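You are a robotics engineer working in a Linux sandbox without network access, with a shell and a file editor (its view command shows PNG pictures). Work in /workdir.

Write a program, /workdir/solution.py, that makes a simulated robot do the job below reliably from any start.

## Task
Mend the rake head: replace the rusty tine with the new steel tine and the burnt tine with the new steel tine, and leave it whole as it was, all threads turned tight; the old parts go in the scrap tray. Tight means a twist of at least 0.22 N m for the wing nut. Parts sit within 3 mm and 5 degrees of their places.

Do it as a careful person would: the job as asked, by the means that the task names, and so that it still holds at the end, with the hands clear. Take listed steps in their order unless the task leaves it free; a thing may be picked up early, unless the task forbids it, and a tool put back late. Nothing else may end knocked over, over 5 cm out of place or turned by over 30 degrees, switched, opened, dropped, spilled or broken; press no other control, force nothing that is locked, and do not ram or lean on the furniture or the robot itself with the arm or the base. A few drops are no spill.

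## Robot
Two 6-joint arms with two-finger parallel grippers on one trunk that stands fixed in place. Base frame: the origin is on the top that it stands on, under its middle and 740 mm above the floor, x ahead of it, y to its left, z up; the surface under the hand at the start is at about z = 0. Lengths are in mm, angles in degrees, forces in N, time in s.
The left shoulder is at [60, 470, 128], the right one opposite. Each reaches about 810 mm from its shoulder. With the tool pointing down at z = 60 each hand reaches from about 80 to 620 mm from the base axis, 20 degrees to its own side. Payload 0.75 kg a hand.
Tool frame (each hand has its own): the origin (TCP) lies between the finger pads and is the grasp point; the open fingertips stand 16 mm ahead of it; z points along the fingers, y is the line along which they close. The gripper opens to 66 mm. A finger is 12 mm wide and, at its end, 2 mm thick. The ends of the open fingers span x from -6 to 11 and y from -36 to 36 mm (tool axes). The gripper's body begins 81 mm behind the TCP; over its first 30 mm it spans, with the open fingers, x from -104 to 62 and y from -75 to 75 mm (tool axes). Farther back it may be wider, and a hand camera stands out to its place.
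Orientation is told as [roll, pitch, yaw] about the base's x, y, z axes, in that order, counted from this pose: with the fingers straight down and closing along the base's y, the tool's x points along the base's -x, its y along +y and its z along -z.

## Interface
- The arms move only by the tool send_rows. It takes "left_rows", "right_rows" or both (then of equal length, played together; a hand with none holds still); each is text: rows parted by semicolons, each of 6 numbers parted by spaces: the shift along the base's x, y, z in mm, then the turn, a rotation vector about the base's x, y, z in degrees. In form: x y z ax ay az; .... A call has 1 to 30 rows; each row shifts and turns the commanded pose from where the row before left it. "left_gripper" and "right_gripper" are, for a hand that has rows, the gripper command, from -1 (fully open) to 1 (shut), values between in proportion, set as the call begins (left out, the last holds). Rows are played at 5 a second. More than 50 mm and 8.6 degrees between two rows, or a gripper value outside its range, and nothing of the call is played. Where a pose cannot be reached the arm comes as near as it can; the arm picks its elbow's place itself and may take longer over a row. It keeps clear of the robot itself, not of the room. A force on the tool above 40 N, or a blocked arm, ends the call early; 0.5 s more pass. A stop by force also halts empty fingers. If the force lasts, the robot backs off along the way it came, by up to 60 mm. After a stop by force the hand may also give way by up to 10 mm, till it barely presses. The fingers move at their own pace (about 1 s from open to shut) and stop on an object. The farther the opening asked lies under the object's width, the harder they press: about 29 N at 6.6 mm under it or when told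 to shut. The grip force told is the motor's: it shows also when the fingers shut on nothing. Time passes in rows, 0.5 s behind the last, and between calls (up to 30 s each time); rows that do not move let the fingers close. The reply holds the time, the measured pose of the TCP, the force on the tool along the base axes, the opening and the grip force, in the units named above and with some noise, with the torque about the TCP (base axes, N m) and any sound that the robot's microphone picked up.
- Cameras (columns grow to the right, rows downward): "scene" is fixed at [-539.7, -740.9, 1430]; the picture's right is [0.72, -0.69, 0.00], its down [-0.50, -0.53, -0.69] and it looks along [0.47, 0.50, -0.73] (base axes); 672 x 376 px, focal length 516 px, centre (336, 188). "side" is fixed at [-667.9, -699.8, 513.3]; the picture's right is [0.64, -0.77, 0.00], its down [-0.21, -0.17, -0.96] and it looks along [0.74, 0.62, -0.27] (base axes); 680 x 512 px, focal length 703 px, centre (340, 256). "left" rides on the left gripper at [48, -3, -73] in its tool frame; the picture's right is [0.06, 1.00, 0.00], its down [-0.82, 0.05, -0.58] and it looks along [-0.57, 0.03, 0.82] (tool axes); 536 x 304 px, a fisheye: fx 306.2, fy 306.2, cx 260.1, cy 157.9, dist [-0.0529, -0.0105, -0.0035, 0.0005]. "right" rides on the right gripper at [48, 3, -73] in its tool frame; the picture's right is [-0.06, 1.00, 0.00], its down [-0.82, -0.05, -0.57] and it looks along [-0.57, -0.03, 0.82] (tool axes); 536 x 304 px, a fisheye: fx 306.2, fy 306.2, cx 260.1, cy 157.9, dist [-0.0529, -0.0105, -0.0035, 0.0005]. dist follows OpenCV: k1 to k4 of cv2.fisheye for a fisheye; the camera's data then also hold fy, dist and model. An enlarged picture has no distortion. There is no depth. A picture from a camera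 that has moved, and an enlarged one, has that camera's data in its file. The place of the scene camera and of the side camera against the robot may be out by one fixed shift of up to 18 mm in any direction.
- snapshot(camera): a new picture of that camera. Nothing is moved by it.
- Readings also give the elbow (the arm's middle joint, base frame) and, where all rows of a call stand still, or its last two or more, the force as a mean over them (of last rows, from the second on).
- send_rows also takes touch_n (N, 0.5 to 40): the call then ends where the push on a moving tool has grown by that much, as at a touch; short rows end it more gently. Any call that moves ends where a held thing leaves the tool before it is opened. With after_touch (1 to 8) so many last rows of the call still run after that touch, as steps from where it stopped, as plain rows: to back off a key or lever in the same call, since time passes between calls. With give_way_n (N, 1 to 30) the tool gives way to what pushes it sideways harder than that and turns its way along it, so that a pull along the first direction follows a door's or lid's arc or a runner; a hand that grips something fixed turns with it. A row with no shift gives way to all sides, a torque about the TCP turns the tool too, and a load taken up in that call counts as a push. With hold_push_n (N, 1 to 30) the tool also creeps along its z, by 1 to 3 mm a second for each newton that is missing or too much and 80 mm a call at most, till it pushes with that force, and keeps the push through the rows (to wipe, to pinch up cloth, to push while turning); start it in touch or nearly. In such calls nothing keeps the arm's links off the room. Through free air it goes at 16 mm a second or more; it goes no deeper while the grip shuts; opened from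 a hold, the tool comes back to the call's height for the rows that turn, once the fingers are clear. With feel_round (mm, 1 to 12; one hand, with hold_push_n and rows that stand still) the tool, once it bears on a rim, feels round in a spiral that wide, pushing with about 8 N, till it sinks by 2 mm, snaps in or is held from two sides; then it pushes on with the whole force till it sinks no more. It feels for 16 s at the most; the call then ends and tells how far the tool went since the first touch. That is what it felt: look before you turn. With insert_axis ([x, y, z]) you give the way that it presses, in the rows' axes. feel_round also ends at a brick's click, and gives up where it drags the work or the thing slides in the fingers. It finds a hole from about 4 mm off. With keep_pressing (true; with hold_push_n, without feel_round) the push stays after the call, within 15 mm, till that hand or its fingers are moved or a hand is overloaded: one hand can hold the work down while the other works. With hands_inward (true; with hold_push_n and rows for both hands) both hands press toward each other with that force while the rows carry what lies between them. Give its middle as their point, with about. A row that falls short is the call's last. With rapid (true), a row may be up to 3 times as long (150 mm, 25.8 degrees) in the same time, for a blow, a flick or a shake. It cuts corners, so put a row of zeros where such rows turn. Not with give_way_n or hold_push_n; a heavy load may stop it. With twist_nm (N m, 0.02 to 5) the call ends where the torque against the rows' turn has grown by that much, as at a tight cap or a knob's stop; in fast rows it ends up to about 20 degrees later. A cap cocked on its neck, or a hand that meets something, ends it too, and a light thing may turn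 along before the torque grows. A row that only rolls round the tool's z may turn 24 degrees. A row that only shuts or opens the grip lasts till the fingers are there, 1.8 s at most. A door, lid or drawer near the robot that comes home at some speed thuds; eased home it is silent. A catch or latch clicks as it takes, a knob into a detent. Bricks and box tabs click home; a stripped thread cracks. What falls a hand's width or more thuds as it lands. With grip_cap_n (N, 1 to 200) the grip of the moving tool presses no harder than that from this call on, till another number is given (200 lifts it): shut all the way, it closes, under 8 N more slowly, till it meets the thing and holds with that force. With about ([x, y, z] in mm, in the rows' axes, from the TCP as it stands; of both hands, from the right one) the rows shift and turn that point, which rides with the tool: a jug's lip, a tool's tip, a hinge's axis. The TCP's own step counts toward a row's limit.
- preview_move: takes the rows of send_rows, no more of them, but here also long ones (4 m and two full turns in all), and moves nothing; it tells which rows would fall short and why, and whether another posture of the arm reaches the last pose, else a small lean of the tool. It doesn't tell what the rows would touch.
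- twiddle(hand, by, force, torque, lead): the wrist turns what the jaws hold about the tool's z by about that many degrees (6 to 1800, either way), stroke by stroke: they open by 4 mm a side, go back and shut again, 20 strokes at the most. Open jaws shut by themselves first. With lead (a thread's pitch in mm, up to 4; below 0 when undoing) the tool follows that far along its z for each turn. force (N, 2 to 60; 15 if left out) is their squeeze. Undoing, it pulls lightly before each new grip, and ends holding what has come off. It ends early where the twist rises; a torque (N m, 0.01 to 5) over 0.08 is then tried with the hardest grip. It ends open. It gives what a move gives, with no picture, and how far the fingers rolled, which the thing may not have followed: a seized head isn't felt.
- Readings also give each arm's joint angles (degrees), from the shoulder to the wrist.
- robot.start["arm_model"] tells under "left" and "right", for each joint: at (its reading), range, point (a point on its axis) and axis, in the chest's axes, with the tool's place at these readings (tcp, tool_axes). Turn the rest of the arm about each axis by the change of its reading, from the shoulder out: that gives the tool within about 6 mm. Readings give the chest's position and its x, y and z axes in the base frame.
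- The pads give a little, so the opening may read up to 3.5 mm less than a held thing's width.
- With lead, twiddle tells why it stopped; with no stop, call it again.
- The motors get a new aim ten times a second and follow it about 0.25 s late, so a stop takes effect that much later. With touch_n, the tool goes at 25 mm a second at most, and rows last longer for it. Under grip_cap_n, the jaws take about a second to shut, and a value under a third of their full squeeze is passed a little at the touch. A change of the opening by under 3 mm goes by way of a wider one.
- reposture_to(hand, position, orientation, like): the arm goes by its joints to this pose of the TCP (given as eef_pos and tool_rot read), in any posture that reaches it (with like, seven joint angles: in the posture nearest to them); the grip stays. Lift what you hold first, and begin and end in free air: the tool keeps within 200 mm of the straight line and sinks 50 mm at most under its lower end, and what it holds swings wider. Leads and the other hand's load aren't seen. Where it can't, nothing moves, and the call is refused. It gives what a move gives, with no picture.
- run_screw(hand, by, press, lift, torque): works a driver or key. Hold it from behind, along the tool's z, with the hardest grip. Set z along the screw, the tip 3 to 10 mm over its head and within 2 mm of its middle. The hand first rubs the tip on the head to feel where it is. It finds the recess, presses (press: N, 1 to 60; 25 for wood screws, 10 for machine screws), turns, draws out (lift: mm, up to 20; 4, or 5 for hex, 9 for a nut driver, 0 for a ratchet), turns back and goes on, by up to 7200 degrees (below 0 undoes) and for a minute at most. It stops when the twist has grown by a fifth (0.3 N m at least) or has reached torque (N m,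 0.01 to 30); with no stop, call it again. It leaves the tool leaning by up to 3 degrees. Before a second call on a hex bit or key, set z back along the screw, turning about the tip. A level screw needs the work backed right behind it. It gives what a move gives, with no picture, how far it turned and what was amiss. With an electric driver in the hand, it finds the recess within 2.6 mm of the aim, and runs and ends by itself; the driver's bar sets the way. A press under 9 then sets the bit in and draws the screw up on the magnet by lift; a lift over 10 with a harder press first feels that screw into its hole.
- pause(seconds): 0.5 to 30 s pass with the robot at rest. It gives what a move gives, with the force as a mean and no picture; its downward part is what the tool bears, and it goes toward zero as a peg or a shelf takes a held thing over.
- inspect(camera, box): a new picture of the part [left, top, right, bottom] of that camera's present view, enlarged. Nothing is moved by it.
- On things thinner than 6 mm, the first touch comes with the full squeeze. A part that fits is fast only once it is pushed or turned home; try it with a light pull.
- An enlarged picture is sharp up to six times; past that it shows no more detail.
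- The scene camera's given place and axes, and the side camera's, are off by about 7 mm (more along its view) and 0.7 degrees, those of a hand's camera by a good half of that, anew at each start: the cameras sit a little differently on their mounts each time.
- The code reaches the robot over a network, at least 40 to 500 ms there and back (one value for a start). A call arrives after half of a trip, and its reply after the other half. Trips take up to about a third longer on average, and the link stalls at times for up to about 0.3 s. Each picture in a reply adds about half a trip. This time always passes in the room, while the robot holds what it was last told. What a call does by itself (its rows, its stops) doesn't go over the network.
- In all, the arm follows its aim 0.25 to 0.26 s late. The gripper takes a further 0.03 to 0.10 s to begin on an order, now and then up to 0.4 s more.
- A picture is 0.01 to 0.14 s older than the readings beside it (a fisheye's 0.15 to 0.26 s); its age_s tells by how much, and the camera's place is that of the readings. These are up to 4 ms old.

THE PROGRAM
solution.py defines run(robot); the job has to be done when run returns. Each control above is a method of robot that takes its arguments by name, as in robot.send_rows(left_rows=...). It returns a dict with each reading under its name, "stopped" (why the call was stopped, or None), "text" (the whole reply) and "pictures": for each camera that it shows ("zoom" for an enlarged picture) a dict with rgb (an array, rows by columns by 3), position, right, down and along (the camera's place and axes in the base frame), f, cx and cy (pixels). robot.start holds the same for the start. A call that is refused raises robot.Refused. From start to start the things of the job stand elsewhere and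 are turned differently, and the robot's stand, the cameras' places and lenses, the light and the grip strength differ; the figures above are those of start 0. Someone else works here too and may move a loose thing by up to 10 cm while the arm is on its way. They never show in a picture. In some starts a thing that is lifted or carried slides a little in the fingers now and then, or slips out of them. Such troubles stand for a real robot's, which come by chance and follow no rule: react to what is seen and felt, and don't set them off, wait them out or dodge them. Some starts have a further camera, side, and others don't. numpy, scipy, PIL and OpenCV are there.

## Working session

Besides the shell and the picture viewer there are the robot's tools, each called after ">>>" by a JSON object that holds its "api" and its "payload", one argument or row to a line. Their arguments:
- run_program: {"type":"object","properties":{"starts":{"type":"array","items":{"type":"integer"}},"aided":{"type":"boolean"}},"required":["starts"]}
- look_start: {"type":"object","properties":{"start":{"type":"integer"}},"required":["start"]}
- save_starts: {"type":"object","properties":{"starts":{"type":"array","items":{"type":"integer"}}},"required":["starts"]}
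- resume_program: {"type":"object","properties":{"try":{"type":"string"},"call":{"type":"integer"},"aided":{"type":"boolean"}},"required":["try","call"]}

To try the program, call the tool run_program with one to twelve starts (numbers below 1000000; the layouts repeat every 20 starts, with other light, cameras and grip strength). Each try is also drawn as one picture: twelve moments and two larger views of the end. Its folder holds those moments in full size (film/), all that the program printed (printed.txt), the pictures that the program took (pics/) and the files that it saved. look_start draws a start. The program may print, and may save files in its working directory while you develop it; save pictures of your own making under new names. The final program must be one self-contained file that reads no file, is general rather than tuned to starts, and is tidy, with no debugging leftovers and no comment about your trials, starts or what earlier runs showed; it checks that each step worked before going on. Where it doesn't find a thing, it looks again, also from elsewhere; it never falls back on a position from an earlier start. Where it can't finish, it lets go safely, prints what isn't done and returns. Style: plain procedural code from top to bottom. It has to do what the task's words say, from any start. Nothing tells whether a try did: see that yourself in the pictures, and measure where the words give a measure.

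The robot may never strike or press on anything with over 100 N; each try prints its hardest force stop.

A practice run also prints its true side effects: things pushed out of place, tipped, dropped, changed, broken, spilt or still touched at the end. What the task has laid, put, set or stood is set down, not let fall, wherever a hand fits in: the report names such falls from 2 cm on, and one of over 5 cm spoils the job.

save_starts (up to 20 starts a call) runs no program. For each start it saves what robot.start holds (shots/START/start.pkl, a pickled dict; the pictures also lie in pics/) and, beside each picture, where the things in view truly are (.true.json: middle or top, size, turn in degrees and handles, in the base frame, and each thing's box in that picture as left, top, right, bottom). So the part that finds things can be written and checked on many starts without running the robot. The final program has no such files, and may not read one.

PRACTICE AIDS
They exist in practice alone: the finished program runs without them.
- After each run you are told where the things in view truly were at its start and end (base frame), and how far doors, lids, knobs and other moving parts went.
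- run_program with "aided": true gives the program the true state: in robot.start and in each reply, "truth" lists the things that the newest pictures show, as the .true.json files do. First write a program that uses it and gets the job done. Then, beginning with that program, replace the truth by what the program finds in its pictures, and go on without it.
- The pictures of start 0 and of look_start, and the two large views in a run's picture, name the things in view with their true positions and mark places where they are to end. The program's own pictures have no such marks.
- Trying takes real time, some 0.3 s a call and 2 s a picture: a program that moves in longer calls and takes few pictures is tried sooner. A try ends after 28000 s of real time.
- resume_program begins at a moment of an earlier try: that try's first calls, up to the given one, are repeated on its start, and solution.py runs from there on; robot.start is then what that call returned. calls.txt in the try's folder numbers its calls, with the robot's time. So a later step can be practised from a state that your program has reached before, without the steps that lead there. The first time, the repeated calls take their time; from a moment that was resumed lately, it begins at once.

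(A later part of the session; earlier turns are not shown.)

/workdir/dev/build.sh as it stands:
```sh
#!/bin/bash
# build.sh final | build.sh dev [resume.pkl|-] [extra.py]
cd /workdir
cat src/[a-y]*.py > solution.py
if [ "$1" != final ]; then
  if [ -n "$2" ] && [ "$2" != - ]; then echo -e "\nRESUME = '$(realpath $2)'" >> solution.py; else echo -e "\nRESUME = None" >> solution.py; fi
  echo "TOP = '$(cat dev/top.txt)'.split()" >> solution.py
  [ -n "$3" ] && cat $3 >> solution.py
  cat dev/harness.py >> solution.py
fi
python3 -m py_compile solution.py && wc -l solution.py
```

```bash
cd /workdir/src; cat g_strip.py h_tines.py
```

```text
# ---------------------------------------------------------------- the keeper strip, which both hands carry by its ends

STRIP_OPEN = 46
STRIP_GRIP = 20  # the TCP's height over the strip's underside
END_HOLE = STUDS[-1]


def strip_grasps(pose, half=END_HOLE):
    """Each tool's pose at its end hole of a strip at this pose, with the camera looking inward."""
    return {hand: pointing_down(apply(pose, (0, half * side_of(hand), STRIP_GRIP)), yaw_of(pose) - 90 * side_of(hand))
            for hand in HANDS}


def strip_at(pose):
    """Each tool's pose with which the carried strip is at this pose."""
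    grasps = strip_grasps(pose, norm(gap(pose_of('left end'), pose_of('right end'))[:3]) / 2)
    return {hand: grasps[hand] @ frame(UP * STRIP_GRIP - in_hand(hand, hand + ' end')[:3, 3]) for hand in HANDS}


def carried_strip():
    """The level pose of the carried strip."""
    left, right = (pose_of(hand + ' end')[:3, 3] for hand in HANDS)
    return upright((left + right) / 2, heading(left - right) - 90)


def strip_level(height):
    """The pose right above or below the carried strip at a height of the rake."""
    return raised(carried_strip(), on_rake(0, height)[2] - carried_strip()[2, 3])


def see_strip(hand):
    """Finds a hand's end of the strip: by its edges, and by its end hole or the stud in that."""
    y = END_HOLE * side_of(hand)
    if whereabouts('strip') == 'rake':
        view = look(hand)
        return strip_on_rake(view) and anchor(view, 'rake', STUD, (0, y, STUD_TOP), NUT_SEAT)
    view = look(hand, needed=['strip'])
    return view['good'] and anchor(view, 'strip', STRIP_HOLE, (0, y, STRIP_HEIGHT))


def strip_on_rake(view):
    points = apply(pose_of('rake'), [(x, y, NUT_SEAT) for x in (-9, 9) for y in range(-195, 196, 5)])
    return share_in(view, GREEN, points[norm(points - view['pose'][:3, 3]).argsort()[:50]]) > .7


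def find_strip():
    """Finds the lost strip, on the rake or on the table."""
    last = pose_of('strip')[:3, 3]
    if strip_on_rake(look_down_on('left', on_rake(100, 0), 250)):
        return note('strip', STRIP, 'rake', frame(UP * STRIP_SEAT), [.5, .5, .1, 0, 0, .15])
    for view in views_round(last):
        before, seen = memory(), search(view, 'strip', STRIP, np.arange(-60, 61, 2))
        if seen is not None:
            note('strip', STRIP, None, seen, [50, 50, 0, 0, 0, 20])
            if best_fit(view, ['strip'], [seen @ frame((0, y, 0)) for y in (0, -16, 16, -32, 32)]):
                return
        recall(before)
    require(False, 'the keeper strip is nowhere to be seen')


def see_held_strip(hand):
    """Finds anew how a hand holds its end of the strip; returns the picture."""
    loosen(hand + ' end', [.3, 1.5, 1.5, 1.5, .7, .5])
    view = look(hand, needed=[hand + ' end'])
    seen = anchor(view, hand + ' end', STRIP_HOLE, (0, 0, STRIP_HEIGHT)) or view['good']
    require(holds(hand, STRIP_END) and seen, 'the keeper strip does not show in the jaws')
    return view


def pick_up_strip():
    if whereabouts('strip') == 'lost':
        find_strip()
    loosen('strip', [.5, .5, 0, 0, 0, .15] if whereabouts('strip') == 'rake' else [2, 2, 0, 0, 0, 1])
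    for hand in HANDS:
        travel(hand, raised(strip_grasps(pose_of('strip'))[hand], 45), **jaws(STRIP_OPEN, hand))
        expect('strip', see_strip(hand), 'the keeper strip is not where it was')
    settle(strip_grasps(raised(pose_of('strip'), 26)), tolerance=1.5)
    require(not move(strip_grasps(pose_of('strip')), speed=7, free=True), 'a hand met something at the keeper strip')
    expect('strip', all([see_strip(hand) for hand in HANDS]), 'the keeper strip is not between the jaws')
    settle(strip_grasps(pose_of('strip')))
    grip(0, *HANDS)
    expect('strip', all(holds(hand, STRIP_END) for hand in HANDS), 'the jaws missed the keeper strip')
    for hand in HANDS:
        end = pose_of('strip') @ upright((0, END_HOLE * side_of(hand), 0), 90 + 90 * side_of(hand))
        note(hand + ' end', STRIP_END, hand, inverse(pose_of(hand)) @ end, [1, 1, 1, 0, 0, 0])
    lose('strip')
    require(not lift(42, *HANDS, speed=4), 'the keeper strip does not come up')
    for hand in HANDS:
        see_held_strip(hand)


def carry_strip(*poses):
    """Carries the strip through some level poses, turning it by small steps."""
    stops = [carried_strip()]
    for pose in poses:
        start, step = stops[-1], gap(stops[-1], pose)
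        count = int(abs(step[5]) / 5) + 1
        stops += [upright(start[:3, 3] + step[:3] * f, yaw_of(start) + step[5] * f) for f in np.arange(1, count + 1) / count]
    require(not move(*map(strip_at, stops[1:]), speed=16), 'the keeper strip was stopped on its way')


def let_go_of_strip():
    grip(STRIP_OPEN, *HANDS)
    for hand in HANDS:
        del THING[hand + ' end']
    lift(45, *HANDS)


def raise_strip():
    """Lifts the carried strip straight up till it is higher than the studs."""
    for _ in range(3):
        if min(pose_of(hand + ' end')[2, 3] for hand in HANDS) < on_rake(0, STUD_TOP + 6)[2]:
            require(not move(strip_at(strip_level(STUD_TOP + 14)), speed=7), 'the keeper strip does not come up')


def lay_strip_down():
    place = strip_place()
    raise_strip()
    carry_strip(raised(place, STUD_TOP + 14), raised(place, 25))
    for hand in HANDS:
        see_held_strip(hand)
    set_down(strip_at(place))
    require(all(holds(hand, STRIP_END) for hand in HANDS), 'the keeper strip has left the jaws')
    note('strip', STRIP, None, place, [3, 3, 0, 0, 0, 1])
    let_go_of_strip()
    expect('strip', all([see_strip(hand) for hand in HANDS]), 'the keeper strip does not lie where it was put')


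def take_strip_off():
    if 'left end' not in THING:
        pick_up_strip()
    lay_strip_down()


def thread_strip():
    """Lowers the strip over the studs, one end first, which then guides the other; returns whether it got down."""
    first = min(HANDS, key=press_depth)
    goals = strip_at(pose_of('rake') @ frame(UP * (STUD_TOP - 5)))
    if not feel_down({hand: raised(goal, 13 * (hand != first)) for hand, goal in goals.items()}, [first]):
        return False
    for height in (STUD_TOP - 6, STUD_TOP - 15, STRIP_SEAT + 2.5):
        if not feel_down(strip_at(strip_level(height)), HANDS):
            return False
    move({hand: raised(pose_of(hand), -press_depth(hand) - 1.5) for hand in HANDS}, speed=3)
    for hand in HANDS:
        see_held_strip(hand)
    offsets = np.array([pose_of(hand + ' end')[:3, 3] - on_rake(END_HOLE * side_of(hand), STRIP_SEAT) for hand in HANDS])
    return offsets[:, 2].max() < 4 and norm(offsets[:, :2]).max() < 6


def put_strip_on():
    if 'left end' not in THING:
        pick_up_strip()
    over = lambda x, height: pose_of('rake') @ frame((x, 0, STUD_TOP + height))
    raise_strip()
    carry_strip(over(-45, 14))
    loosen('rake', [.4, .4, .05, 0, 0, .08])
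    for hand in HANDS:
        anchor(see_held_strip(hand), 'rake', STUD, (0, END_HOLE * side_of(hand), STUD_TOP), STRIP_SEAT)
    carry_strip(over(0, 12))
    for hand in HANDS:
        see_held_strip(hand)
    settle(strip_at(over(0, 7)), UP * STRIP_GRIP)
    require(thread_strip(), 'the keeper strip does not go over the studs')
    note('strip', STRIP, 'rake', frame(UP * STRIP_SEAT), [.5, .5, .1, 0, 0, .15])
    let_go_of_strip()
    expect('strip', all([see_strip(hand) for hand in HANDS]), 'the keeper strip does not lie on the tines')


# ---------------------------------------------------------------- the tines

TINE_OPEN = 28
TINE_RISE = TINE_LENGTH - HEAD_HEIGHT  # how far a seated tine rises before its tip is out
NECK = 5                               # how far below its top a tine is held
BLOCK_HEADS = [(x, y, 127) for x in (-25, 25) for y in (-28, 28)]
BLOCK_TOP = 72


def tine_yaw(hand):
    """The heading with the fingers on either side of the row of studs, and the camera toward the shoulder."""
    return yaw_of(pose_of('rake')) - 90 * side_of(hand)


def tine_grasp(hand, head, lean):
    return pointing_down(head - UP * (5.5 - lean / 16), tine_yaw(hand), lean) @ frame(-PINCH)


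def lean_at(hand, y):
    """The least lean with which a hand reaches high enough to draw a tine through a hole of the rake."""
    top = on_rake(y, STRIP_SEAT + TINE_RISE + 16)
    return next((lean for lean in range(0, 46, 2) if posture_for(hand, tine_grasp(hand, top, lean)) is not None), 90)


def head_colours():
    """The colour of each tine's head, from the picture that sees it from most nearly above."""
    best = {y: (0, None) for y in TINE_HOLES}
    disc = np.array([[(x, y, 0) for x in range(-3, 4)] for y in range(-3, 4)])
    for hand in HANDS:
        view = look_down_on(hand, on_rake(100 * side_of(hand), 0), 250)
        for y in TINE_HOLES:
            pixels = project(view, on_rake(y, STRIP_SEAT) + disc)
            steepness = unit(view['pose'][:3, 3] - on_rake(y, STRIP_SEAT))[2]
            if (pixels > 0).all() and (pixels < view['size'] - 1).all() and steepness > best[y][0]:
                best[y] = steepness, np.median(sample(view['rgb'], pixels), (0, 1))
    return {y: colour for y, (_, colour) in best.items() if colour is not None}


def find_bad_tines():
    """Notes the rusty tine and the burnt one; returns their holes."""
    colours = head_colours()
    brightness = {y: colour.mean() for y, colour in colours.items()}
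    redness = {y: chroma(colour) @ (1, -1) for y, colour in colours.items()}
    burnt = min(colours, key=brightness.get)
    rusty = max((y for y in colours if y != burnt), key=redness.get)
    require(brightness[burnt] < .7 * np.median(list(brightness.values()))
            and redness[rusty] > np.median(list(redness.values())) + .25, 'the bad tines cannot be told from the good')
    note('rusty tine', TINE, 'rake', frame((0, rusty, STRIP_SEAT)))
    note('burnt tine', TINE, 'rake', frame((0, burnt, STRIP_SEAT)))
    return rusty, burnt


def see_held_tine(hand, name, floor=-1):
    """Finds how a tine hangs in the jaws; returns the picture. A slant that takes its tip out of view is kept as noted."""
    view, before = take(hand, apply(pose_of(hand), PINCH + UP * 35), 200), THING[name]['pose']
    swings = [*np.arange(-16, 25, 8) - pitch_of(before)] + [0] * int(not -20 < pitch_of(before) < 45)
    guesses = [pose_of(hand) @ pose for pose in pitched(before, -NECK, swings)]
    require(holds(hand, TINE) and see(view, name, guesses, [1.2, .4, 1.8, .8, 2.5, 0], floor, 1), 'a tine does not show in the jaws')
    held = THING[name]['pose']
    if 20 < pitch_of(held) < pitch_of(before):
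        THING[name]['pose'] = pitched(held, -NECK, [pitch_of(before) - pitch_of(held)])[0]
    return view


def see_standing_tine(view, name):
    """A tine may lean in the block; in the rake it stands true and tells the filter where that is."""
    if whereabouts(name) == 'rake':
        return anchor(view, name, TINE, (0, 0, 0), BEAM_TOP - 1)
    return see(view, name, [pose_of(name)], [2, 2, 0, 2.5, 2.5, 0], BLOCK_TOP)


def see_lying_tine(view, name, spread=2.5):
    pose = pose_of(name)
    return see(view, name, [pose @ frame(UP * shift) for shift in (0, -spread * 2, spread * 2)], [spread] * 3 + [3, 3, 0])


def find_tine(name):
    if whereabouts(name) == 'lost':
        seats = [('rake', [frame((0, y, STRIP_SEAT))], BEAM_TOP - 1) for y in TINE_HOLES]
        seats += [('block', [frame(head)], BLOCK_TOP) for head in BLOCK_HEADS]
        find_again(name, {'rusty tine': RUST, 'burnt tine': SOOT}.get(name, STEEL), seats)


def choose_new_tine(hand, name):
    """Notes one of the tines that stand in the block."""
    loosen('block', [2, 2, 0, 0, 0, 1])
    view = look_down_on(hand, pose_of('block')[:3, 3], 235)
    if view['share'].get('block', 0) < .45:
        require(any(find_block(view) for view in views_round(pose_of('block')[:3, 3])), 'the new tines are not to be seen')
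        view = look_down_on(hand, pose_of('block')[:3, 3], 235)
    pose = spot(view, TINE, [pose_of('block') @ frame(head) for head in BLOCK_HEADS], [2.5, 2.5, 0, 2.5, 2.5, 0], BLOCK_TOP)
    note(name, TINE, 'block', frame() if pose is None else inverse(pose_of('block')) @ pose)
    expect(name, pose is not None, 'there is no new tine in the block')


def draw_tine(hand, name, lean):
    """Grips the head of a standing tine and draws it straight up out of its hole."""
    require(lean < 90, 'a tine is out of reach')
    grasp, in_rake = lambda: tine_grasp(hand, pose_of(name)[:3, 3], lean), whereabouts(name) == 'rake'
    stand_aside(other(hand))
    travel(hand, raised(grasp(), 45), **jaws(TINE_OPEN, hand))
    seen = see_standing_tine(look(hand), name)
    settle({hand: raised(grasp(), 18)}, PINCH, 1.2)
    expect(name, see_standing_tine(look(hand), name) or seen, 'a tine is not where it was')
    require(not move({hand: grasp()}, speed=6, free=True), 'a hand met something at a tine')
    settle({hand: grasp()}, PINCH, .8)
    grip(0, hand)
    expect(name, holds(hand, TINE), 'the jaws missed a tine')
    note(name, TINE, hand, inverse(grasp()) @ upright(pose_of(name)[:3, 3], tine_yaw(hand)))
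    goal = raised(pose_of(hand), TINE_RISE + 14 if in_rake else 55)
    for _ in range(3):
        if pose_of(hand)[2, 3] < goal[2, 3] - 5:
            move({hand: goal}, speed=7)
    require(holds(hand, TINE) and pose_of(hand)[2, 3] > goal[2, 3] - 8, 'a tine does not come out')
    if in_rake:
        loosen('rake', [.5, .5, .05, 0, 0, .1])
        move({hand: frame(pose_of('rake')[:3, 0] * -70) @ goal})


def lying_grasps(name):
    neck, way = apply(pose_of(name), -UP * NECK) + UP, heading(pose_of(name)[:, 2])
    return [pointing_down(neck, way + flip, lean) @ frame(-PINCH) for lean in LEANS for flip in (0, 180)]


def pick_up_tine(hands, name):
    """Takes a lying tine by its head, with the first of these hands if that can be."""
    hand, first = choose_grasp(hands, name, lying_grasps(name), TINE_OPEN)
    grasp = lambda height: backed(nearest_pose(hand, lying_grasps(name)), height)
    stand_aside(other(hand))
    travel(hand, backed(first, 60))
    for height in (24, 7):
        expect(name, see_lying_tine(look(hand), name), 'a tine is not where it lay')
        settle({hand: grasp(height)}, PINCH, 1)
    move({hand: grasp(0)}, speed=3)
    held = inverse(grasp(0)) @ pose_of(name)
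    grip(0, hand)
    expect(name, holds(hand, TINE), 'the jaws missed a tine')
    note(name, TINE, hand, held)
    move({hand: backed(pose_of(hand), 110)}, speed=10)
    see_held_tine(hand, name)


def straighten_tine(hand, name, lean):
    """Pushes a tine's shaft against the side of the beam, till it has turned in the jaws and is upright at this lean."""
    held = THING[name]['pose']
    slant, pivot = np.clip(pitch_of(held) - lean, -35, 35), apply(held, -UP * NECK)
    ways = [[pose_of('rake') @ pointing_down((side * away, y, BEAM_TOP + 38), 90 - 90 * side * np.sign(slant), lean + more) @ frame(-pivot)
             for away, more in ((115, slant), (25, slant), (22, 0), (60, 0))] for y in (100, -100, 60, -60) for side in (-1, 1)]
    ways = [way for way in ways if all(posture_for(hand, raised(pose, 20)) is not None for pose in way)]
    start = best_pose(hand, [way[0] for way in ways])
    require(start is not None, 'there is no way to set a tine straight')
    travel(hand, start)
    move(*[{hand: pose} for pose in next(way for way in ways if way[0] is start)[1:]], speed=7)
    THING[name]['pose'] = pitched(held, -NECK, [lean - pitch_of(held)])[0]
    lift(50, hand)
    see_held_tine(hand, name)


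def arc_down(name, place):
    """The upright tool's poses in which a tine, its tip on a surface, turns in the jaws till it lies along a place's x."""
    held, length = THING[name]['pose'], TINE_LENGTH - NECK
    way = -1 if pitch_of(held) < -10 else 1
    return [place @ frame((length * np.sin(slant) - 52 * way, 0, length * np.cos(slant)), DOWN) @ frame(-apply(held, -UP * NECK))
            for slant in np.linspace(np.clip(pitch_of(held), -86, 86), 86 * way, 9) * RAD]


def bring_tine_over(hand, name, places, leave_out=()):
    """Takes the tine in the hand to the best of some places for laying it down; returns that and a picture from there."""
    ends = [raised(arc_down(name, place)[-1], 110) for place in places]
    end = best_pose(hand, ends, leave_out)
    require(end is not None, 'there is no way to lay a tine down')
    place = next(place for place, pose in zip(places, ends) if pose is end)
    travel(hand, raised(arc_down(name, place)[0], 55))
    view = look(hand)
    see_held_tine(hand, name)
    return place, view


def lay_tine_down(hand, name, place):
    """Stands the tine's tip on the surface, lowers its head and lets go; returns a picture from above."""
    arc = arc_down(name, place)
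    require(not move({hand: raised(arc[0], 12)}, free=True), 'a tine was stopped on its way')
    move({hand: raised(arc[0], -press_depth(hand))}, speed=3)
    offset = np.clip(pose_of(hand)[2, 3] - arc[0][2, 3], -4, 6) - 1
    move(*[{hand: raised(pose, offset)} for pose in arc[1:]], speed=7)
    require(holds(hand, TINE), 'a tine has left the jaws')
    head = apply(pose_of(name), -UP * NECK)
    way = np.sign((head - place[:3, 3]) @ place[:3, 0])
    grip(TINE_OPEN, hand)
    put(name, None, frame((*head[:2], place[2, 3] + 6.7), place[:3, :3] @ rot((0, 87.5 * way, 0))) @ frame(UP * NECK))
    lift(60, hand)
    return look_down_on(hand, place[:3, 3], 200)


def lay_tine_aside(hand, name):
    place = parking_place(hand, np.array([100., 0, 0]))
    place = bring_tine_over(hand, name, [upright(place, yaw) for yaw in (90, -90)])[0]
    expect(name, see_lying_tine(lay_tine_down(hand, name, place), name, 4), 'a tine does not lie where it was put')


def fetch_tine(hand, name, lean):
    """Gets a tine into a hand from wherever it is."""
    if whereabouts(name) in ('rake', 'block'):
        draw_tine(hand, name, lean_at(hand, THING[name]['pose'][1, 3]) if whereabouts(name) == 'rake' else lean)
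    if whereabouts(name) == 'table':
        pick_up_tine([hand, other(hand)], name)
    if whereabouts(name) == other(hand) or abs(pitch_of(THING[name]['pose'])) > 100:
        lay_tine_aside(whereabouts(name), name)
        pick_up_tine([hand], name)


def see_tray():
    """Finds the tray anew; if it is not where it was thought to be, a second look from right above it follows."""
    for _ in range(2):
        before = pose_of('tray')[:3, 3]
        require(any(map(find_tray, views_round(before))), 'the scrap tray is not to be seen')
        if norm(pose_of('tray')[:3, 3] - before) < 15:
            break


def tray_in_place(view, least):
    rim = [(x, y, 16) for x in range(-64, 65, 4) for y in range(-68, 69, 4) if max(abs(x), abs(y) - 4) > 52]
    return share_in(view, RED, apply(pose_of('tray'), rim)) > least


def in_tray(name):
    ends = apply(inverse(pose_of('tray')) @ pose_of(name), [(0, 0, 0), (0, 0, -TINE_LENGTH)])
    return whereabouts(name) in ('table', 'tray') and np.abs(ends[:, :2]).max() < 80 and ends[:, 2].max() < 30


def scrap_tine(name, aside):
    """Lays an old tine in the scrap tray, so far aside from its middle."""
    see_tray()
    find_tine(name)
    if not in_tray(name):
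        hand = nearest_hand(pose_of('tray')[:3, 3])
        fetch_tine(hand, name, 0)
        see_held_tine(hand, name)
        places = [pose_of('tray') @ upright((aside, 0, TRAY_FLOOR), yaw) for yaw in (90, -90)]
        place, view = bring_tine_over(hand, name, places, ['tray'])
        require(tray_in_place(view, .84), 'the scrap tray is not where it was')
        view = lay_tine_down(hand, name, place)
        expect(name, tray_in_place(view, .7) and see_lying_tine(view, name, 4) and in_tray(name), 'an old tine does not lie in the tray')
    put(name, 'tray', pose_of(name))


def insert_tine(hand, name, y):
    """Threads the tine in the hand through a hole of the rake, seats it and lets go."""
    at = lambda x, rise: {hand: carried_to(hand, name, upright(apply(pose_of('rake'), (x, y, STRIP_SEAT + rise)), tine_yaw(hand)))}
    tip = lambda: apply(THING[name]['pose'], -UP * TINE_LENGTH)
    swung = lambda held: abs(pitch_of(THING[name]['pose']) - pitch_of(held))
    stand_aside(other(hand))
    if pitch_of(THING[name]['pose']) > 22 or posture_for(hand, at(0, TINE_RISE + 13)[hand]) is None:
        straighten_tine(hand, name, lean_at(hand, y) + 2)
    travel(hand, at(-55, TINE_RISE + 13)[hand])
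    for _ in range(5):
        require(not move(at(-11, TINE_RISE + 12), free=True), 'a new tine was stopped on its way')
        look(hand)
        before = THING[name]['pose']
        view = see_held_tine(hand, name)
        if swung(before) > 3:
            continue
        require(anchor(view, 'rake', BEAM_HOLE, (0, y, BEAM_TOP)), 'the empty hole does not show')
        settle(at(0, TINE_RISE + 5), tip(), .6)
        move(at(0, TINE_RISE - 9 - press_depth(hand)), speed=3)
        before, sunk = THING[name]['pose'], apply(pose_of(hand), tip()) - on_rake(y, BEAM_TOP)
        see_held_tine(hand, name, BEAM_TOP)
        if sunk[2] < -5 and norm(sunk[:2]) < 4 and swung(before) < 15:
            THING[name]['pose'] = before
            break
        lift(25, hand, speed=6)
    else:
        require(False, 'a new tine does not go into its hole')
    move(at(0, -press_depth(hand)), speed=7)
    require(holds(hand, TINE) and pose_of(name)[2, 3] < on_rake(y, STRIP_SEAT + 8)[2], 'a new tine does not go home')
    grip(TINE_OPEN, hand)
    note(name, TINE, 'rake', frame((0, y, STRIP_SEAT)))
    lift(45, hand)
    expect(name, see_standing_tine(look(hand), name), 'a new tine does not show in its hole')


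def fit_tine(hand, name, y):
    """Puts a new tine into a hole of the rake."""
    if name not in THING:
        choose_new_tine(hand, name)
    find_tine(name)
    if whereabouts(name) != 'rake' or THING[name]['pose'][1, 3] != y:
        fetch_tine(hand, name, lean_at(hand, y))
        insert_tine(hand, name, y)
```

```bash
cd /workdir; dev/build.sh dev; cat dev/harness.py
```

```text
2284 solution.py


# ======================= development harness =======================
import os, pickle, time, traceback, functools
np.set_printoptions(suppress=True, linewidth=220, precision=2)
_T = open('trace.txt', 'w', buffering=1); _D = dict(depth=0, calls=0, log=[], step=0, skip=0, t0=time.time(), pic=0)
def _f(v):
    if isinstance(v, np.ndarray) and v.shape == (4, 4): return '<%.1f %.1f %.1f y%.1f t%.1f>' % (*v[:3, 3], yaw_of(v), min(tilt_of(v), 180 - tilt_of(v)))
    if isinstance(v, dict): return 'view%s' % v.get('n', '') if 'rgb' in v else ' '.join(k[0] + _f(x) for k, x in v.items())
    if isinstance(v, float): return '%.2f' % v
    if isinstance(v, (list, tuple)): return '[%s]' % ','.join(map(_f, v)) if len(v) < 8 else '[%d]' % len(v)
    return str(v)[:90]
def tr(*a): _T.write('%4d ' % _D['calls'] + ' ' * _D['depth'] + ' '.join(x if isinstance(x, str) else _f(x) for x in a) + '\n')
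class _Proxy:
    def __init__(s, r): s.r = r; s.start = r.start; s.Refused = r.Refused
    def __getattr__(s, n):
        def f(**k):
            r = getattr(s.r, n)(**k); _D['calls'] += 1
            _D['log'].append(dict(name=n, args=k, n=_D['calls'], r={a: b for a, b in r.items() if a not in ('pictures',)}))
            if r.get('stopped'): tr('STOP', r['stopped'][:110])
            for key in r:
                if 'sound' in key or 'heard' in key or 'microphone' in key: tr('SOUND', key, str(r[key]))
            return r
        return f
def _overlay(v, form=None, T=None, col=(255, 0, 255)):
    im = v.get('im')
    if im is None: im = v['im'] = cv2.resize(v['rgb'].clip(0, 255).astype(np.uint8), None, fx=v['sc'], fy=v['sc'], interpolation=cv2.INTER_CUBIC)
    def dot(p, col): q = np.round((p + .5) * v['sc'] - .5).astype(int).clip(-9, 9999); cv2.rectangle(im, tuple(q.tolist()), tuple(q.tolist()), col, -1)
    if form is None:
        for n, (local, normal, seen, found, reach) in v.get('matches', {}).items():
            px = project(v, apply(pose_of(n), local))
            for p, f, e in zip(px, found, np.abs(((seen - px) * normal).sum(1))): dot(p, (0, 255, 0) if f and e < 1.5 else (255, 255, 0) if f else (255, 0, 0))
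    else:
        c = form['contour']; P = apply(T, c[:, :3]); f = (c[:, 6:9] @ T[:3, :3].T * unit(v['pose'][:3, 3] - P)).sum(1)
        for p in project(v, P[(f > c[:, 9]) & (f < c[:, 10])]): dot(p, col)
    cv2.imwrite('v%04d.jpg' % v['n'], im[..., ::-1], [1, 88])
_SH = ('STAND', 'RAKE', 'STRIP', 'STRIP_END', 'NUT', 'TINE', 'BLOCK', 'TRAY', 'HAND', 'TRUNK', 'STUD', 'STRIP_HOLE', 'BEAM_HOLE')
for _n in _SH: globals()[_n]['label'] = _n
def _state(): return dict(world={k: v for k, v in WORLD.items() if k != 'robot'}, arm=ARM, thing=THING)
def _wrap(name, after=None, quiet=False):
    f = globals().get(name)
    if f is None: return
    def g(*a, **k):
        if not quiet: tr(name, *a, *['%s=%s' % (x, _f(y)) for x, y in k.items()])
        pre = pose_of(a[0]['hand']) if name == 'fit' else None
        _D['depth'] += 1
        try: r = f(*a, **k)
        finally: _D['depth'] -= 1
        if after: after(r, a, k, pre)
        return r
    g.__name__ = name; globals()[name] = g
def _a_take(r, a, k, pre):
    r['n'] = _D['calls']; r['sc'] = 2 if r['dist'] is not None else 1
    pickle.dump(dict(_state(), view=dict(r, rgb=r['rgb'].astype(np.uint8))), open('s%04d.pkl' % r['n'], 'wb'))
def _a_fit(r, a, k, pre):
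    v = a[0]; tr('fit', v, r, gap(pre, pose_of(v['hand'])), ' '.join('%s %.2f' % (n, s) for n, s in v['share'].items())); _overlay(v)
def _a_pin(r, a, k, pre): _D.setdefault('pins', []).append((float(r[0]), r[1], a[2]))
def _a_spot(r, a, k, pre):
    pins = _D.pop('pins', []); best = max(pins, key=lambda p: p[0])
    tr('spot', a[0], a[1]['label'], 'FOUND' if r is not None else 'NONE', '%.2f of %d' % (best[0], len(pins)), best[1], 'shift', (inverse(best[2]) @ best[1])[:3, 3], rotvec((inverse(best[2]) @ best[1])[:3, :3]))
    _overlay(a[0], a[1], best[1], (255, 0, 255) if r is not None else (0, 0, 255))
def _a_see(r, a, k, pre):
    p = THING[a[1]]['pose']
    if r and THING[a[1]]['on'] in HANDS: tr('  held', p[:3, 3], rotvec(p[:3, :3] @ DOWN), 'pitch %.1f' % pitch_of(p))
def print(*a):
    import builtins, sys
    tr('PRINT', ' '.join(map(str, a))); builtins.print(_D['calls'], *a)
    e = sys.exc_info()[1]
    if e is not None and not isinstance(e, RuntimeError): tr(traceback.format_exc())
    elif e is not None: tr('   in', ' > '.join('%s:%d' % (f.name, f.lineno) for f in traceback.extract_tb(e.__traceback__) if f.name != 'g'))
def _hs(h): return 'F%s Tz%.2f w%.1f' % (np.array(reading_of(h, 'force')), reading_of(h, 'wrist_torque')[2], reading_of(h, 'gripper_width'))
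def _a_go(r, a, k, pre):
    goals = {a[0]: a[1]} if isinstance(a[0], str) else [x for x in a if isinstance(x, dict)][-1]
    for h, goal in goals.items(): tr(' = off', gap(goal, pose_of(h)), _hs(h))
def _a_follow(r, a, k, pre):
    _D['log'][-1]['follow'] = {h: dict(err=p[-1] - true_angles(h), lag=lag_of(h), fric=friction(h, ARM[h]['angles']), free=k.get('free'), n=len(p)) for h, p in a[0].items()}
_wrap('take', _a_take, True); _wrap('fit', _a_fit, True); _wrap('pinpoint', _a_pin, True); _wrap('spot', _a_spot, True); _wrap('see', _a_see, True); _wrap('share_in', lambda r, a, k, pre: tr('share_in', a[0], a[1], float(r)), True); _wrap('follow', _a_follow, True)
for _n in ('move', 'settle', 'travel'): _wrap(_n, _a_go)
_wrap('roll', lambda r, a, k, pre: tr('roll', _f(a[1]), pose_of(a[0]), _hs(a[0])), True)
_wrap('grip', lambda r, a, k, pre: [tr('grip', _f(a[0]), pose_of(h), _hs(h)) for h in a[1:]], True)
_wrap('head_colours', lambda r, a, k, pre: tr('colours', ' '.join('%d:%.0f/%.2f' % (y, c.mean(), chroma(c) @ (1, -1)) for y, c in r.items())), True)
_wrap('feel_down', lambda r, a, k, pre: tr('  felt', str(r)))
for _n in 'thread_strip rise_clear regain_footing find_again unscrew lift_nut park_nut pick_up_nut slip_nut_over run_down tighten pick_up_strip lay_strip_down draw_tine pick_up_tine lay_tine_down insert_tine see_tray'.split(): _wrap(_n)
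_wrap('tighten', lambda r, a, k, pre: tr('  tight', str(r)), True)
_wrap('stroke', lambda r, a, k, pre: tr('  nut height %.2f' % nut_height(a[1])), True)
_wrap('search', lambda r, a, k, pre: tr('search', a[1], r if r is not None else 'None'), True)
def _top(name):
    f = globals().get(name)
    if f is None: return
    def g(*a, **k):
        if _D['depth']: return f(*a, **k)
        _D['step'] += 1
        if _D['step'] <= _D['skip']: return _D['results'][_D['step']]
        tr('==== step', _D['step'], a[0].__name__, *a[1:], 'clock %.0f' % WORLD['reading']['clock'], 'real %.0f' % (time.time() - _D['t0'])); _D['depth'] += 1
        try: r = f(*a, **k)
        finally: _D['depth'] -= 1
        _D.setdefault('results', {})[_D['step']] = r
        pickle.dump(dict(_state(), step=_D['step'], calls=_D['calls'], results=_D['results']), open('ck%02d_%d.pkl' % (_D['step'], _D['calls']), 'wb'))
        return r
    globals()[name] = g
for _n in TOP: _top(_n)
_run, _set_up = run, set_up
def set_up(robot):
    if RESUME is None: return _set_up(robot)
    c = pickle.load(open(RESUME, 'rb')); WORLD.update(c['world'], robot=robot); ARM.update(c['arm']); THING.update(c['thing'])
    _D.update(skip=c['step'], calls=c['calls'], results=c['results'])
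    for n, t in THING.items():
        if 'label' in t['shape']: t['shape'] = globals()[t['shape']['label']]
def run(robot):
    try:
        _run(_Proxy(robot))
        if 'extra' in globals(): extra()
    except Exception:
        tr(traceback.format_exc()); print(traceback.format_exc().splitlines()[-1])
    finally:
        tr('END real %.0f' % (time.time() - _D['t0'])); pickle.dump(_D['log'], open('log.pkl', 'wb'))
```

>>> {"api": "run_program", "payload": {
  "starts": [120,124,127,131]
}}

```text
start 120: the program ran to its end; ended at 1660 s after 755 calls; force stops 0; side effects: none; picture: runs/018_start120/film.png
truly, at the start (base frame, mm): steel tine middle [310.0, 280.0, 72.0], turned -90.0 degrees; steel tine middle [310.0, 240.0, 72.0], turned -90.0 degrees; steel tine middle [310.0, 200.0, 72.0], turned -90.0 degrees; steel tine middle [310.0, 160.0, 72.0], turned -90.0 degrees; steel tine middle [310.0, 120.0, 72.0], turned -90.0 degrees; steel tine middle [286.0, 474.0, 79.0], turned -90.0 degrees; steel tine middle [310.0, 40.0, 72.0], turned -90.0 degrees; steel tine middle [286.0, 418.0, 79.0], turned -90.0 degrees; steel tine middle [310.0, -40.0, 72.0], turned -90.0 degrees; steel tine middle [310.0, -80.0, 72.0], turned -90.0 degrees; keeper strip middle [310.0, 100.0, 127.0], turned -90.0 degrees; wing nut middle [310.0, 260.0, 144.0], turned -90.0 degrees; wing nut middle [310.0, 100.0, 144.0], turned -90.0 degrees; wing nut middle [310.0, -60.0, 144.0], turned -90.0 degrees; rusty tine middle [310.0, 80.0, 72.0], turned -90.0 degrees; burnt tine middle [310.0, 0.0, 72.0], turned -90.0 degrees
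truly, at the end (base frame, mm): steel tine middle [310.0, 281.0, 72.0], turned -90.0 degrees; steel tine middle [310.0, 241.0, 72.0], turned -90.0 degrees; steel tine middle [310.0, 201.0, 72.0], turned -90.0 degrees; steel tine middle [310.0, 161.0, 72.0], turned -90.0 degrees; steel tine middle [310.0, 121.0, 72.0], turned -90.0 degrees; steel tine middle [310.0, 1.0, 71.0], turned -90.0 degrees; steel tine middle [309.0, 41.0, 72.0], turned -89.0 degrees; steel tine middle [309.0, 80.0, 72.0], turned -90.0 degrees; steel tine middle [309.0, -39.0, 72.0], turned -90.0 degrees; steel tine middle [309.0, -79.0, 72.0], turned -90.0 degrees; keeper strip middle [310.0, 101.0, 127.0], turned -90.0 degrees; wing nut middle [310.0, 261.0, 145.0], turned -34.0 degrees; wing nut middle [309.0, 101.0, 145.0], turned -23.0 degrees; wing nut middle [309.0, -59.0, 144.0], turned -165.0 degrees; rusty tine middle [337.0, -276.0, 9.0], turned -37.0 degrees; burnt tine middle [290.0, -274.0, 9.0], turned -92.0 degrees
440 trouble: a wing nut is not where it was
755 The rake head is mended.

start 124: the program ran to its end; ended at 1565 s after 748 calls; force stops 0; side effects: none; picture: runs/018_start124/film.png
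truly, at the start (base frame, mm): steel tine middle [310.0, 140.0, 72.0], turned -90.0 degrees; steel tine middle [310.0, 100.0, 72.0], turned -90.0 degrees; steel tine middle [310.0, 60.0, 72.0], turned -90.0 degrees; steel tine middle [310.0, 20.0, 72.0], turned -90.0 degrees; steel tine middle [286.0, 374.0, 79.0], turned -90.0 degrees; steel tine middle [310.0, -60.0, 72.0], turned -90.0 degrees; steel tine middle [286.0, 318.0, 79.0], turned -90.0 degrees; steel tine middle [310.0, -140.0, 72.0], turned -90.0 degrees; steel tine middle [310.0, -180.0, 72.0], turned -90.0 degrees; keeper strip middle [310.0, 0.0, 127.0], turned -90.0 degrees; wing nut middle [310.0, 160.0, 144.0], turned -90.0 degrees; wing nut middle [310.0, 0.0, 144.0], turned -90.0 degrees; wing nut middle [310.0, -160.0, 144.0], turned -90.0 degrees; rusty tine middle [310.0, -20.0, 72.0], turned -90.0 degrees; burnt tine middle [310.0, -100.0, 72.0], turned -90.0 degrees; scrap tray top [310.0, -365.0, 4.0], turned -90.0 degrees
truly, at the end (base frame, mm): steel tine middle [309.0, 140.0, 72.0], turned -90.0 degrees; steel tine middle [309.0, 100.0, 72.0], turned -90.0 degrees; steel tine middle [309.0, 60.0, 72.0], turned -90.0 degrees; steel tine middle [309.0, 20.0, 72.0], turned -90.0 degrees; steel tine middle [309.0, -20.0, 72.0], turned -90.0 degrees; steel tine middle [309.0, -60.0, 71.0], turned -91.0 degrees; steel tine middle [309.0, -100.0, 72.0], turned -91.0 degrees; steel tine middle [309.0, -140.0, 71.0], turned -91.0 degrees; steel tine middle [309.0, -180.0, 71.0], turned -91.0 degrees; keeper strip middle [309.0, 0.0, 127.0], turned -90.0 degrees; wing nut middle [309.0, 160.0, 145.0], turned 4.0 degrees; wing nut middle [309.0, 0.0, 144.0], turned -114.0 degrees;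 wing nut middle [309.0, -160.0, 144.0], turned 175.0 degrees; rusty tine middle [336.0, -372.0, 9.0], turned -153.0 degrees; burnt tine middle [294.0, -370.0, 9.0], turned -91.0 degrees; scrap tray top [311.0, -365.0, 4.0], turned -90.0 degrees
748 The rake head is mended.

start 127: the program ran to its end; ended at 1671 s after 772 calls; force stops 0; side effects: none; picture: runs/018_start127/film.png
truly, at the start (base frame, mm): steel tine middle [310.0, 330.0, 72.0], turned -90.0 degrees; steel tine middle [310.0, 290.0, 72.0], turned -90.0 degrees; steel tine middle [310.0, 250.0, 72.0], turned -90.0 degrees; steel tine middle [310.0, 210.0, 72.0], turned -90.0 degrees; steel tine middle [310.0, 170.0, 72.0], turned -90.0 degrees; steel tine middle [286.0, 524.0, 79.0], turned -90.0 degrees; steel tine middle [310.0, 90.0, 72.0], turned -90.0 degrees; steel tine middle [286.0, 468.0, 79.0], turned -90.0 degrees; steel tine middle [310.0, 10.0, 72.0], turned -90.0 degrees; keeper strip middle [310.0, 150.0, 127.0], turned -90.0 degrees; wing nut middle [310.0, 310.0, 144.0], turned -90.0 degrees; wing nut middle [310.0, 150.0, 144.0], turned -90.0 degrees; wing nut middle [310.0, -10.0, 144.0], turned -90.0 degrees; rusty tine middle [310.0, 130.0, 72.0], turned -90.0 degrees; burnt tine middle [310.0, 50.0, 72.0], turned -90.0 degrees; scrap tray top [310.0, -215.0, 4.0], turned -90.0 degrees
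truly, at the end (base frame, mm): steel tine middle [310.0, 331.0, 72.0], turned -90.0 degrees; steel tine middle [310.0, 291.0, 72.0], turned -90.0 degrees; steel tine middle [310.0, 251.0, 72.0], turned -90.0 degrees; steel tine middle [310.0, 211.0, 72.0], turned -90.0 degrees; steel tine middle [310.0, 171.0, 72.0], turned -90.0 degrees; steel tine middle [309.0, 50.0, 71.0], turned -90.0 degrees; steel tine middle [310.0, 90.0, 72.0], turned -90.0 degrees; steel tine middle [309.0, 131.0, 72.0], turned -90.0 degrees; steel tine middle [310.0, 11.0, 72.0], turned -90.0 degrees; steel tine middle [310.0, -30.0, 72.0], turned -90.0 degrees; keeper strip middle [310.0, 151.0, 127.0], turned -90.0 degrees; wing nut middle [309.0, 311.0, 144.0], turned -31.0 degrees; wing nut middle [309.0, 151.0, 145.0], turned 0.0 degrees; wing nut middle [310.0, -9.0, 144.0], turned -160.0 degrees; rusty tine middle [338.0, -224.0, 9.0], turned -91.0 degrees; burnt tine middle [295.0, -224.0, 9.0], turned -91.0 degrees
772 The rake head is mended.

start 131: the program ran to its end; ended at 2785 s after 1038 calls; force stops 3, the hardest at 51 N; side effects: none; picture: runs/018_start131/film.png
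truly, at the start (base frame, mm): steel tine middle [260.0, 180.0, 72.0], turned -90.0 degrees; steel tine middle [260.0, 140.0, 72.0], turned -90.0 degrees; steel tine middle [260.0, 100.0, 72.0], turned -90.0 degrees; steel tine middle [260.0, 60.0, 72.0], turned -90.0 degrees; steel tine middle [260.0, 20.0, 72.0], turned -90.0 degrees; steel tine middle [236.0, 374.0, 79.0], turned -90.0 degrees; steel tine middle [260.0, -60.0, 72.0], turned -90.0 degrees; steel tine middle [236.0, 318.0, 79.0], turned -90.0 degrees; steel tine middle [260.0, -140.0, 72.0], turned -90.0 degrees; steel tine middle [260.0, -180.0, 72.0], turned -90.0 degrees; keeper strip middle [260.0, 0.0, 127.0], turned -90.0 degrees; wing nut middle [260.0, 160.0, 144.0], turned -90.0 degrees; wing nut middle [260.0, 0.0, 144.0], turned -90.0 degrees; wing nut middle [260.0, -160.0, 144.0], turned -90.0 degrees; rusty tine middle [260.0, -20.0, 72.0], turned -90.0 degrees; burnt tine middle [260.0, -100.0, 72.0], turned -90.0 degrees
truly, at the end (base frame, mm): steel tine middle [261.0, 181.0, 72.0], turned -90.0 degrees; steel tine middle [261.0, 141.0, 72.0], turned -90.0 degrees; steel tine middle [261.0, 101.0, 72.0], turned -90.0 degrees; steel tine middle [261.0, 61.0, 72.0], turned -89.0 degrees; steel tine middle [261.0, 20.0, 72.0], turned -90.0 degrees; steel tine middle [261.0, -19.0, 72.0], turned -90.0 degrees; steel tine middle [261.0, -59.0, 71.0], turned -90.0 degrees; steel tine middle [260.0, -99.0, 72.0], turned -91.0 degrees; steel tine middle [260.0, -139.0, 71.0], turned -90.0 degrees; steel tine middle [260.0, -179.0, 71.0], turned -91.0 degrees; keeper strip middle [260.0, 0.0, 127.0], turned -90.0 degrees; wing nut middle [261.0, 160.0, 145.0], turned -24.0 degrees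; wing nut middle [260.0, 0.0, 144.0], turned -39.0 degrees; wing nut middle [260.0, -160.0, 144.0], turned 13.0 degrees; rusty tine middle [288.0, -363.0, 9.0], turned -8.0 degrees; burnt tine middle [237.0, -367.0, 9.0], turned -89.0 degrees
573 trouble: a wing nut does not show in the jaws
576 trouble: the right hand was stopped on its way
579 trouble: the right hand was stopped on its way
582 trouble: the right hand was stopped on its way
639 trouble: a hand met something
658 trouble: a hand met something
682 trouble: a wing nut has left the jaws
1038 The rake head is mended.
```

```bash
cd /workdir; for r in 120 124 127 131; do echo "## $r"; grep -E "====|PRINT|STOP|   in |END|SOUND" runs/018_start$r/trace.txt | cut -c1-170; done
```

```text
## 120
   0 ==== step 1 survey clock 0 real 0
   6 ==== step 2 take_nut_off -160 clock 17 real 51
  86 ==== step 3 take_nut_off 0 clock 180 real 456
 165 ==== step 4 take_nut_off 160 clock 345 real 881
 243 ==== step 5 take_strip_off clock 504 real 1236
 269 ==== step 6 find_bad_tines clock 554 real 1375
 275 ==== step 7 scrap_tine rusty tine 22 clock 574 real 1410
 303 ==== step 8 fit_tine left first new tine -20 clock 642 real 1586
 331 ==== step 9 scrap_tine burnt tine -22 clock 708 real 1768
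 361 ==== step 10 fit_tine left second new tine -100 clock 785 real 1993
 387 ==== step 11 put_strip_on clock 850 real 2175
 435 ==== step 12 put_nut_on -160 clock 938 real 2509
 440  PRINT trouble: a wing nut is not where it was
 440     in attempt:2106 > put_nut_on:1585 > pick_up_nut:1503 > reach_round_nut:1389 > expect:1266 > require:972
 548     STOP stopped in row 5 (right hand): the torque grew by the amount asked; the commanded pose is now the measured one
 561 ==== step 13 put_nut_on 0 clock 1277 real 3372
 636     STOP stopped in row 17 (left hand): the torque grew by the amount asked; the commanded pose is now the measured one
 652 ==== step 14 put_nut_on 160 clock 1457 real 3866
 726     STOP stopped in row 18 (left hand): the torque grew by the amount asked; the commanded pose is now the measured one
 748 ==== step 15 empty_hands clock 1644 real 4405
 752 ==== step 16 withdraw clock 1652 real 4418
 755 PRINT The rake head is mended.
 755 END real 4428
## 124
   0 ==== step 1 survey clock 0 real 0
   4 ==== step 2 take_nut_off -160 clock 10 real 34
  75 ==== step 3 take_nut_off 0 clock 158 real 408
 156 ==== step 4 take_nut_off 160 clock 324 real 839
 231 ==== step 5 take_strip_off clock 487 real 1197
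 258 ==== step 6 find_bad_tines clock 536 real 1334
 264 ==== step 7 scrap_tine rusty tine 22 clock 554 real 1365
 289 ==== step 8 fit_tine left first new tine -20 clock 619 real 1536
 312 ==== step 9 scrap_tine burnt tine -22 clock 671 real 1696
 343 ==== step 10 fit_tine right first new tine -100 clock 747 real 1910
 369 ==== step 11 fit_tine left second new tine -20 clock 805 real 2086
 398 ==== step 12 put_strip_on clock 875 real 2285
 446 ==== step 13 put_nut_on -160 clock 956 real 2598
 539     STOP stopped in row 8 (right hand): the torque grew by the amount asked; the commanded pose is now the measured one
 546 ==== step 14 put_nut_on 0 clock 1173 real 3170
 643     STOP stopped in row 23 (right hand): the torque grew by the amount asked; the commanded pose is now the measured on
 652 ==== step 15 put_nut_on 160 clock 1388 real 3725
 727     STOP stopped in row 14 (left hand): the torque grew by the amount asked; the commanded pose is now the measured one
 741 ==== step 16 empty_hands clock 1550 real 4154
 745 ==== step 17 withdraw clock 1559 real 4171
 748 PRINT The rake head is mended.
 748 END real 4183
## 127
   0 ==== step 1 survey clock 0 real 0
   4 ==== step 2 take_nut_off -160 clock 13 real 42
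  93 ==== step 3 take_nut_off 0 clock 199 real 480
 179 ==== step 4 take_nut_off 160 clock 382 real 928
 259 ==== step 5 take_strip_off clock 554 real 1306
 283 ==== step 6 find_bad_tines clock 604 real 1447
 289 ==== step 7 scrap_tine rusty tine 22 clock 623 real 1485
 319 ==== step 8 fit_tine left first new tine -20 clock 697 real 1695
 346 ==== step 9 scrap_tine burnt tine -22 clock 764 real 1882
 377 ==== step 10 fit_tine left second new tine -100 clock 845 real 2111
 407 ==== step 11 put_strip_on clock 919 real 2316
 459 ==== step 12 put_nut_on -160 clock 1013 real 2663
 561     STOP stopped in row 5 (right hand): the torque grew by the amount asked; the commanded pose is now the measured one
 570 ==== step 13 put_nut_on 0 clock 1250 real 3244
 652     STOP stopped in row 15 (left hand): the torque grew by the amount asked; the commanded pose is now the measured one
 665 ==== step 14 put_nut_on 160 clock 1460 real 3807
 738     STOP stopped in row 15 (left hand): the torque grew by the amount asked; the commanded pose is now the measured one
 759     STOP stopped in row 7 (left hand): the torque grew by the amount asked; the commanded pose is now the measured one
 765 ==== step 15 empty_hands clock 1658 real 4364
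 769 ==== step 16 withdraw clock 1666 real 4372
 772 PRINT The rake head is mended.
 772 END real 4378
## 131
   0 ==== step 1 survey clock 0 real 0
   4 ==== step 2 take_nut_off -160 clock 9 real 32
  81 ==== step 3 take_nut_off 0 clock 182 real 453
 162 ==== step 4 take_nut_off 160 clock 367 real 911
 248 ==== step 5 take_strip_off clock 555 real 1320
 276 ==== step 6 find_bad_tines clock 612 real 1469
 282 ==== step 7 scrap_tine rusty tine 22 clock 632 real 1507
 312 ==== step 8 fit_tine left first new tine -20 clock 714 real 1725
 348 ==== step 9 scrap_tine burnt tine -22 clock 796 real 1944
 373 ==== step 10 fit_tine right first new tine -100 clock 870 real 2147
 427 ==== step 11 fit_tine left second new tine -20 clock 1005 real 2610
 461 ==== step 12 put_strip_on clock 1088 real 2814
 526 ==== step 13 put_nut_on -160 clock 1242 real 3313
 573  PRINT trouble: a wing nut does not show in the jaws
 573     in attempt:2106 > put_nut_on:1590 > slip_nut_over:1539 > see_held_nut:1375 > require:972
 576     STOP stopped in row 4 (right hand): the force on the tool passed its limit at 51 N (the readings are from after the
 576  PRINT trouble: the right hand was stopped on its way
 576     in attempt:2105 > regain_footing:2090 > lower_and_release:2071 > travel:1080 > require:972
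 579     STOP stopped in row 4 (right hand): the force on the tool passed its limit at 46 N (the readings are from after the
 579  PRINT trouble: the right hand was stopped on its way
 579     in attempt:2105 > regain_footing:2090 > lower_and_release:2071 > travel:1080 > require:972
 582     STOP stopped in row 3 (right hand): the force on the tool passed its limit at 45 N (the readings are from after the
 582  PRINT trouble: the right hand was stopped on its way
 582     in attempt:2105 > regain_footing:2090 > lower_and_release:2071 > travel:1080 > require:972
 639  PRINT trouble: a hand met something
 639     in attempt:2106 > put_nut_on:1585 > pick_up_nut:1503 > reach_round_nut:1392 > centre_on_nut:1398 > settle:1010 > require:972
 658  PRINT trouble: a hand met something
 658     in attempt:2106 > put_nut_on:1585 > pick_up_nut:1503 > reach_round_nut:1392 > centre_on_nut:1398 > settle:1010 > require:972
 682     STOP stopped in row 5 (right hand): the held thing left the tool; the commanded pose is now the measured one
 682  PRINT trouble: a wing nut has left the jaws
 682     in attempt:2106 > put_nut_on:1587 > park_nut:1493 > require:972
 819     STOP stopped in row 5 (right hand): the torque grew by the amount asked; the commanded pose is now the measured one
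 831 ==== step 14 put_nut_on 0 clock 2350 real 5950
 923     STOP stopped in row 20 (left hand): the torque grew by the amount asked; the commanded pose is now the measured one
 933 ==== step 15 put_nut_on 160 clock 2569 real 6435
1016     STOP stopped in row 18 (left hand): the torque grew by the amount asked; the commanded pose is now the measured one
1031 ==== step 16 empty_hands clock 2771 real 6912
1035 ==== step 17 withdraw clock 2778 real 6919
1038 PRINT The rake head is mended.
1038 END real 6927
```

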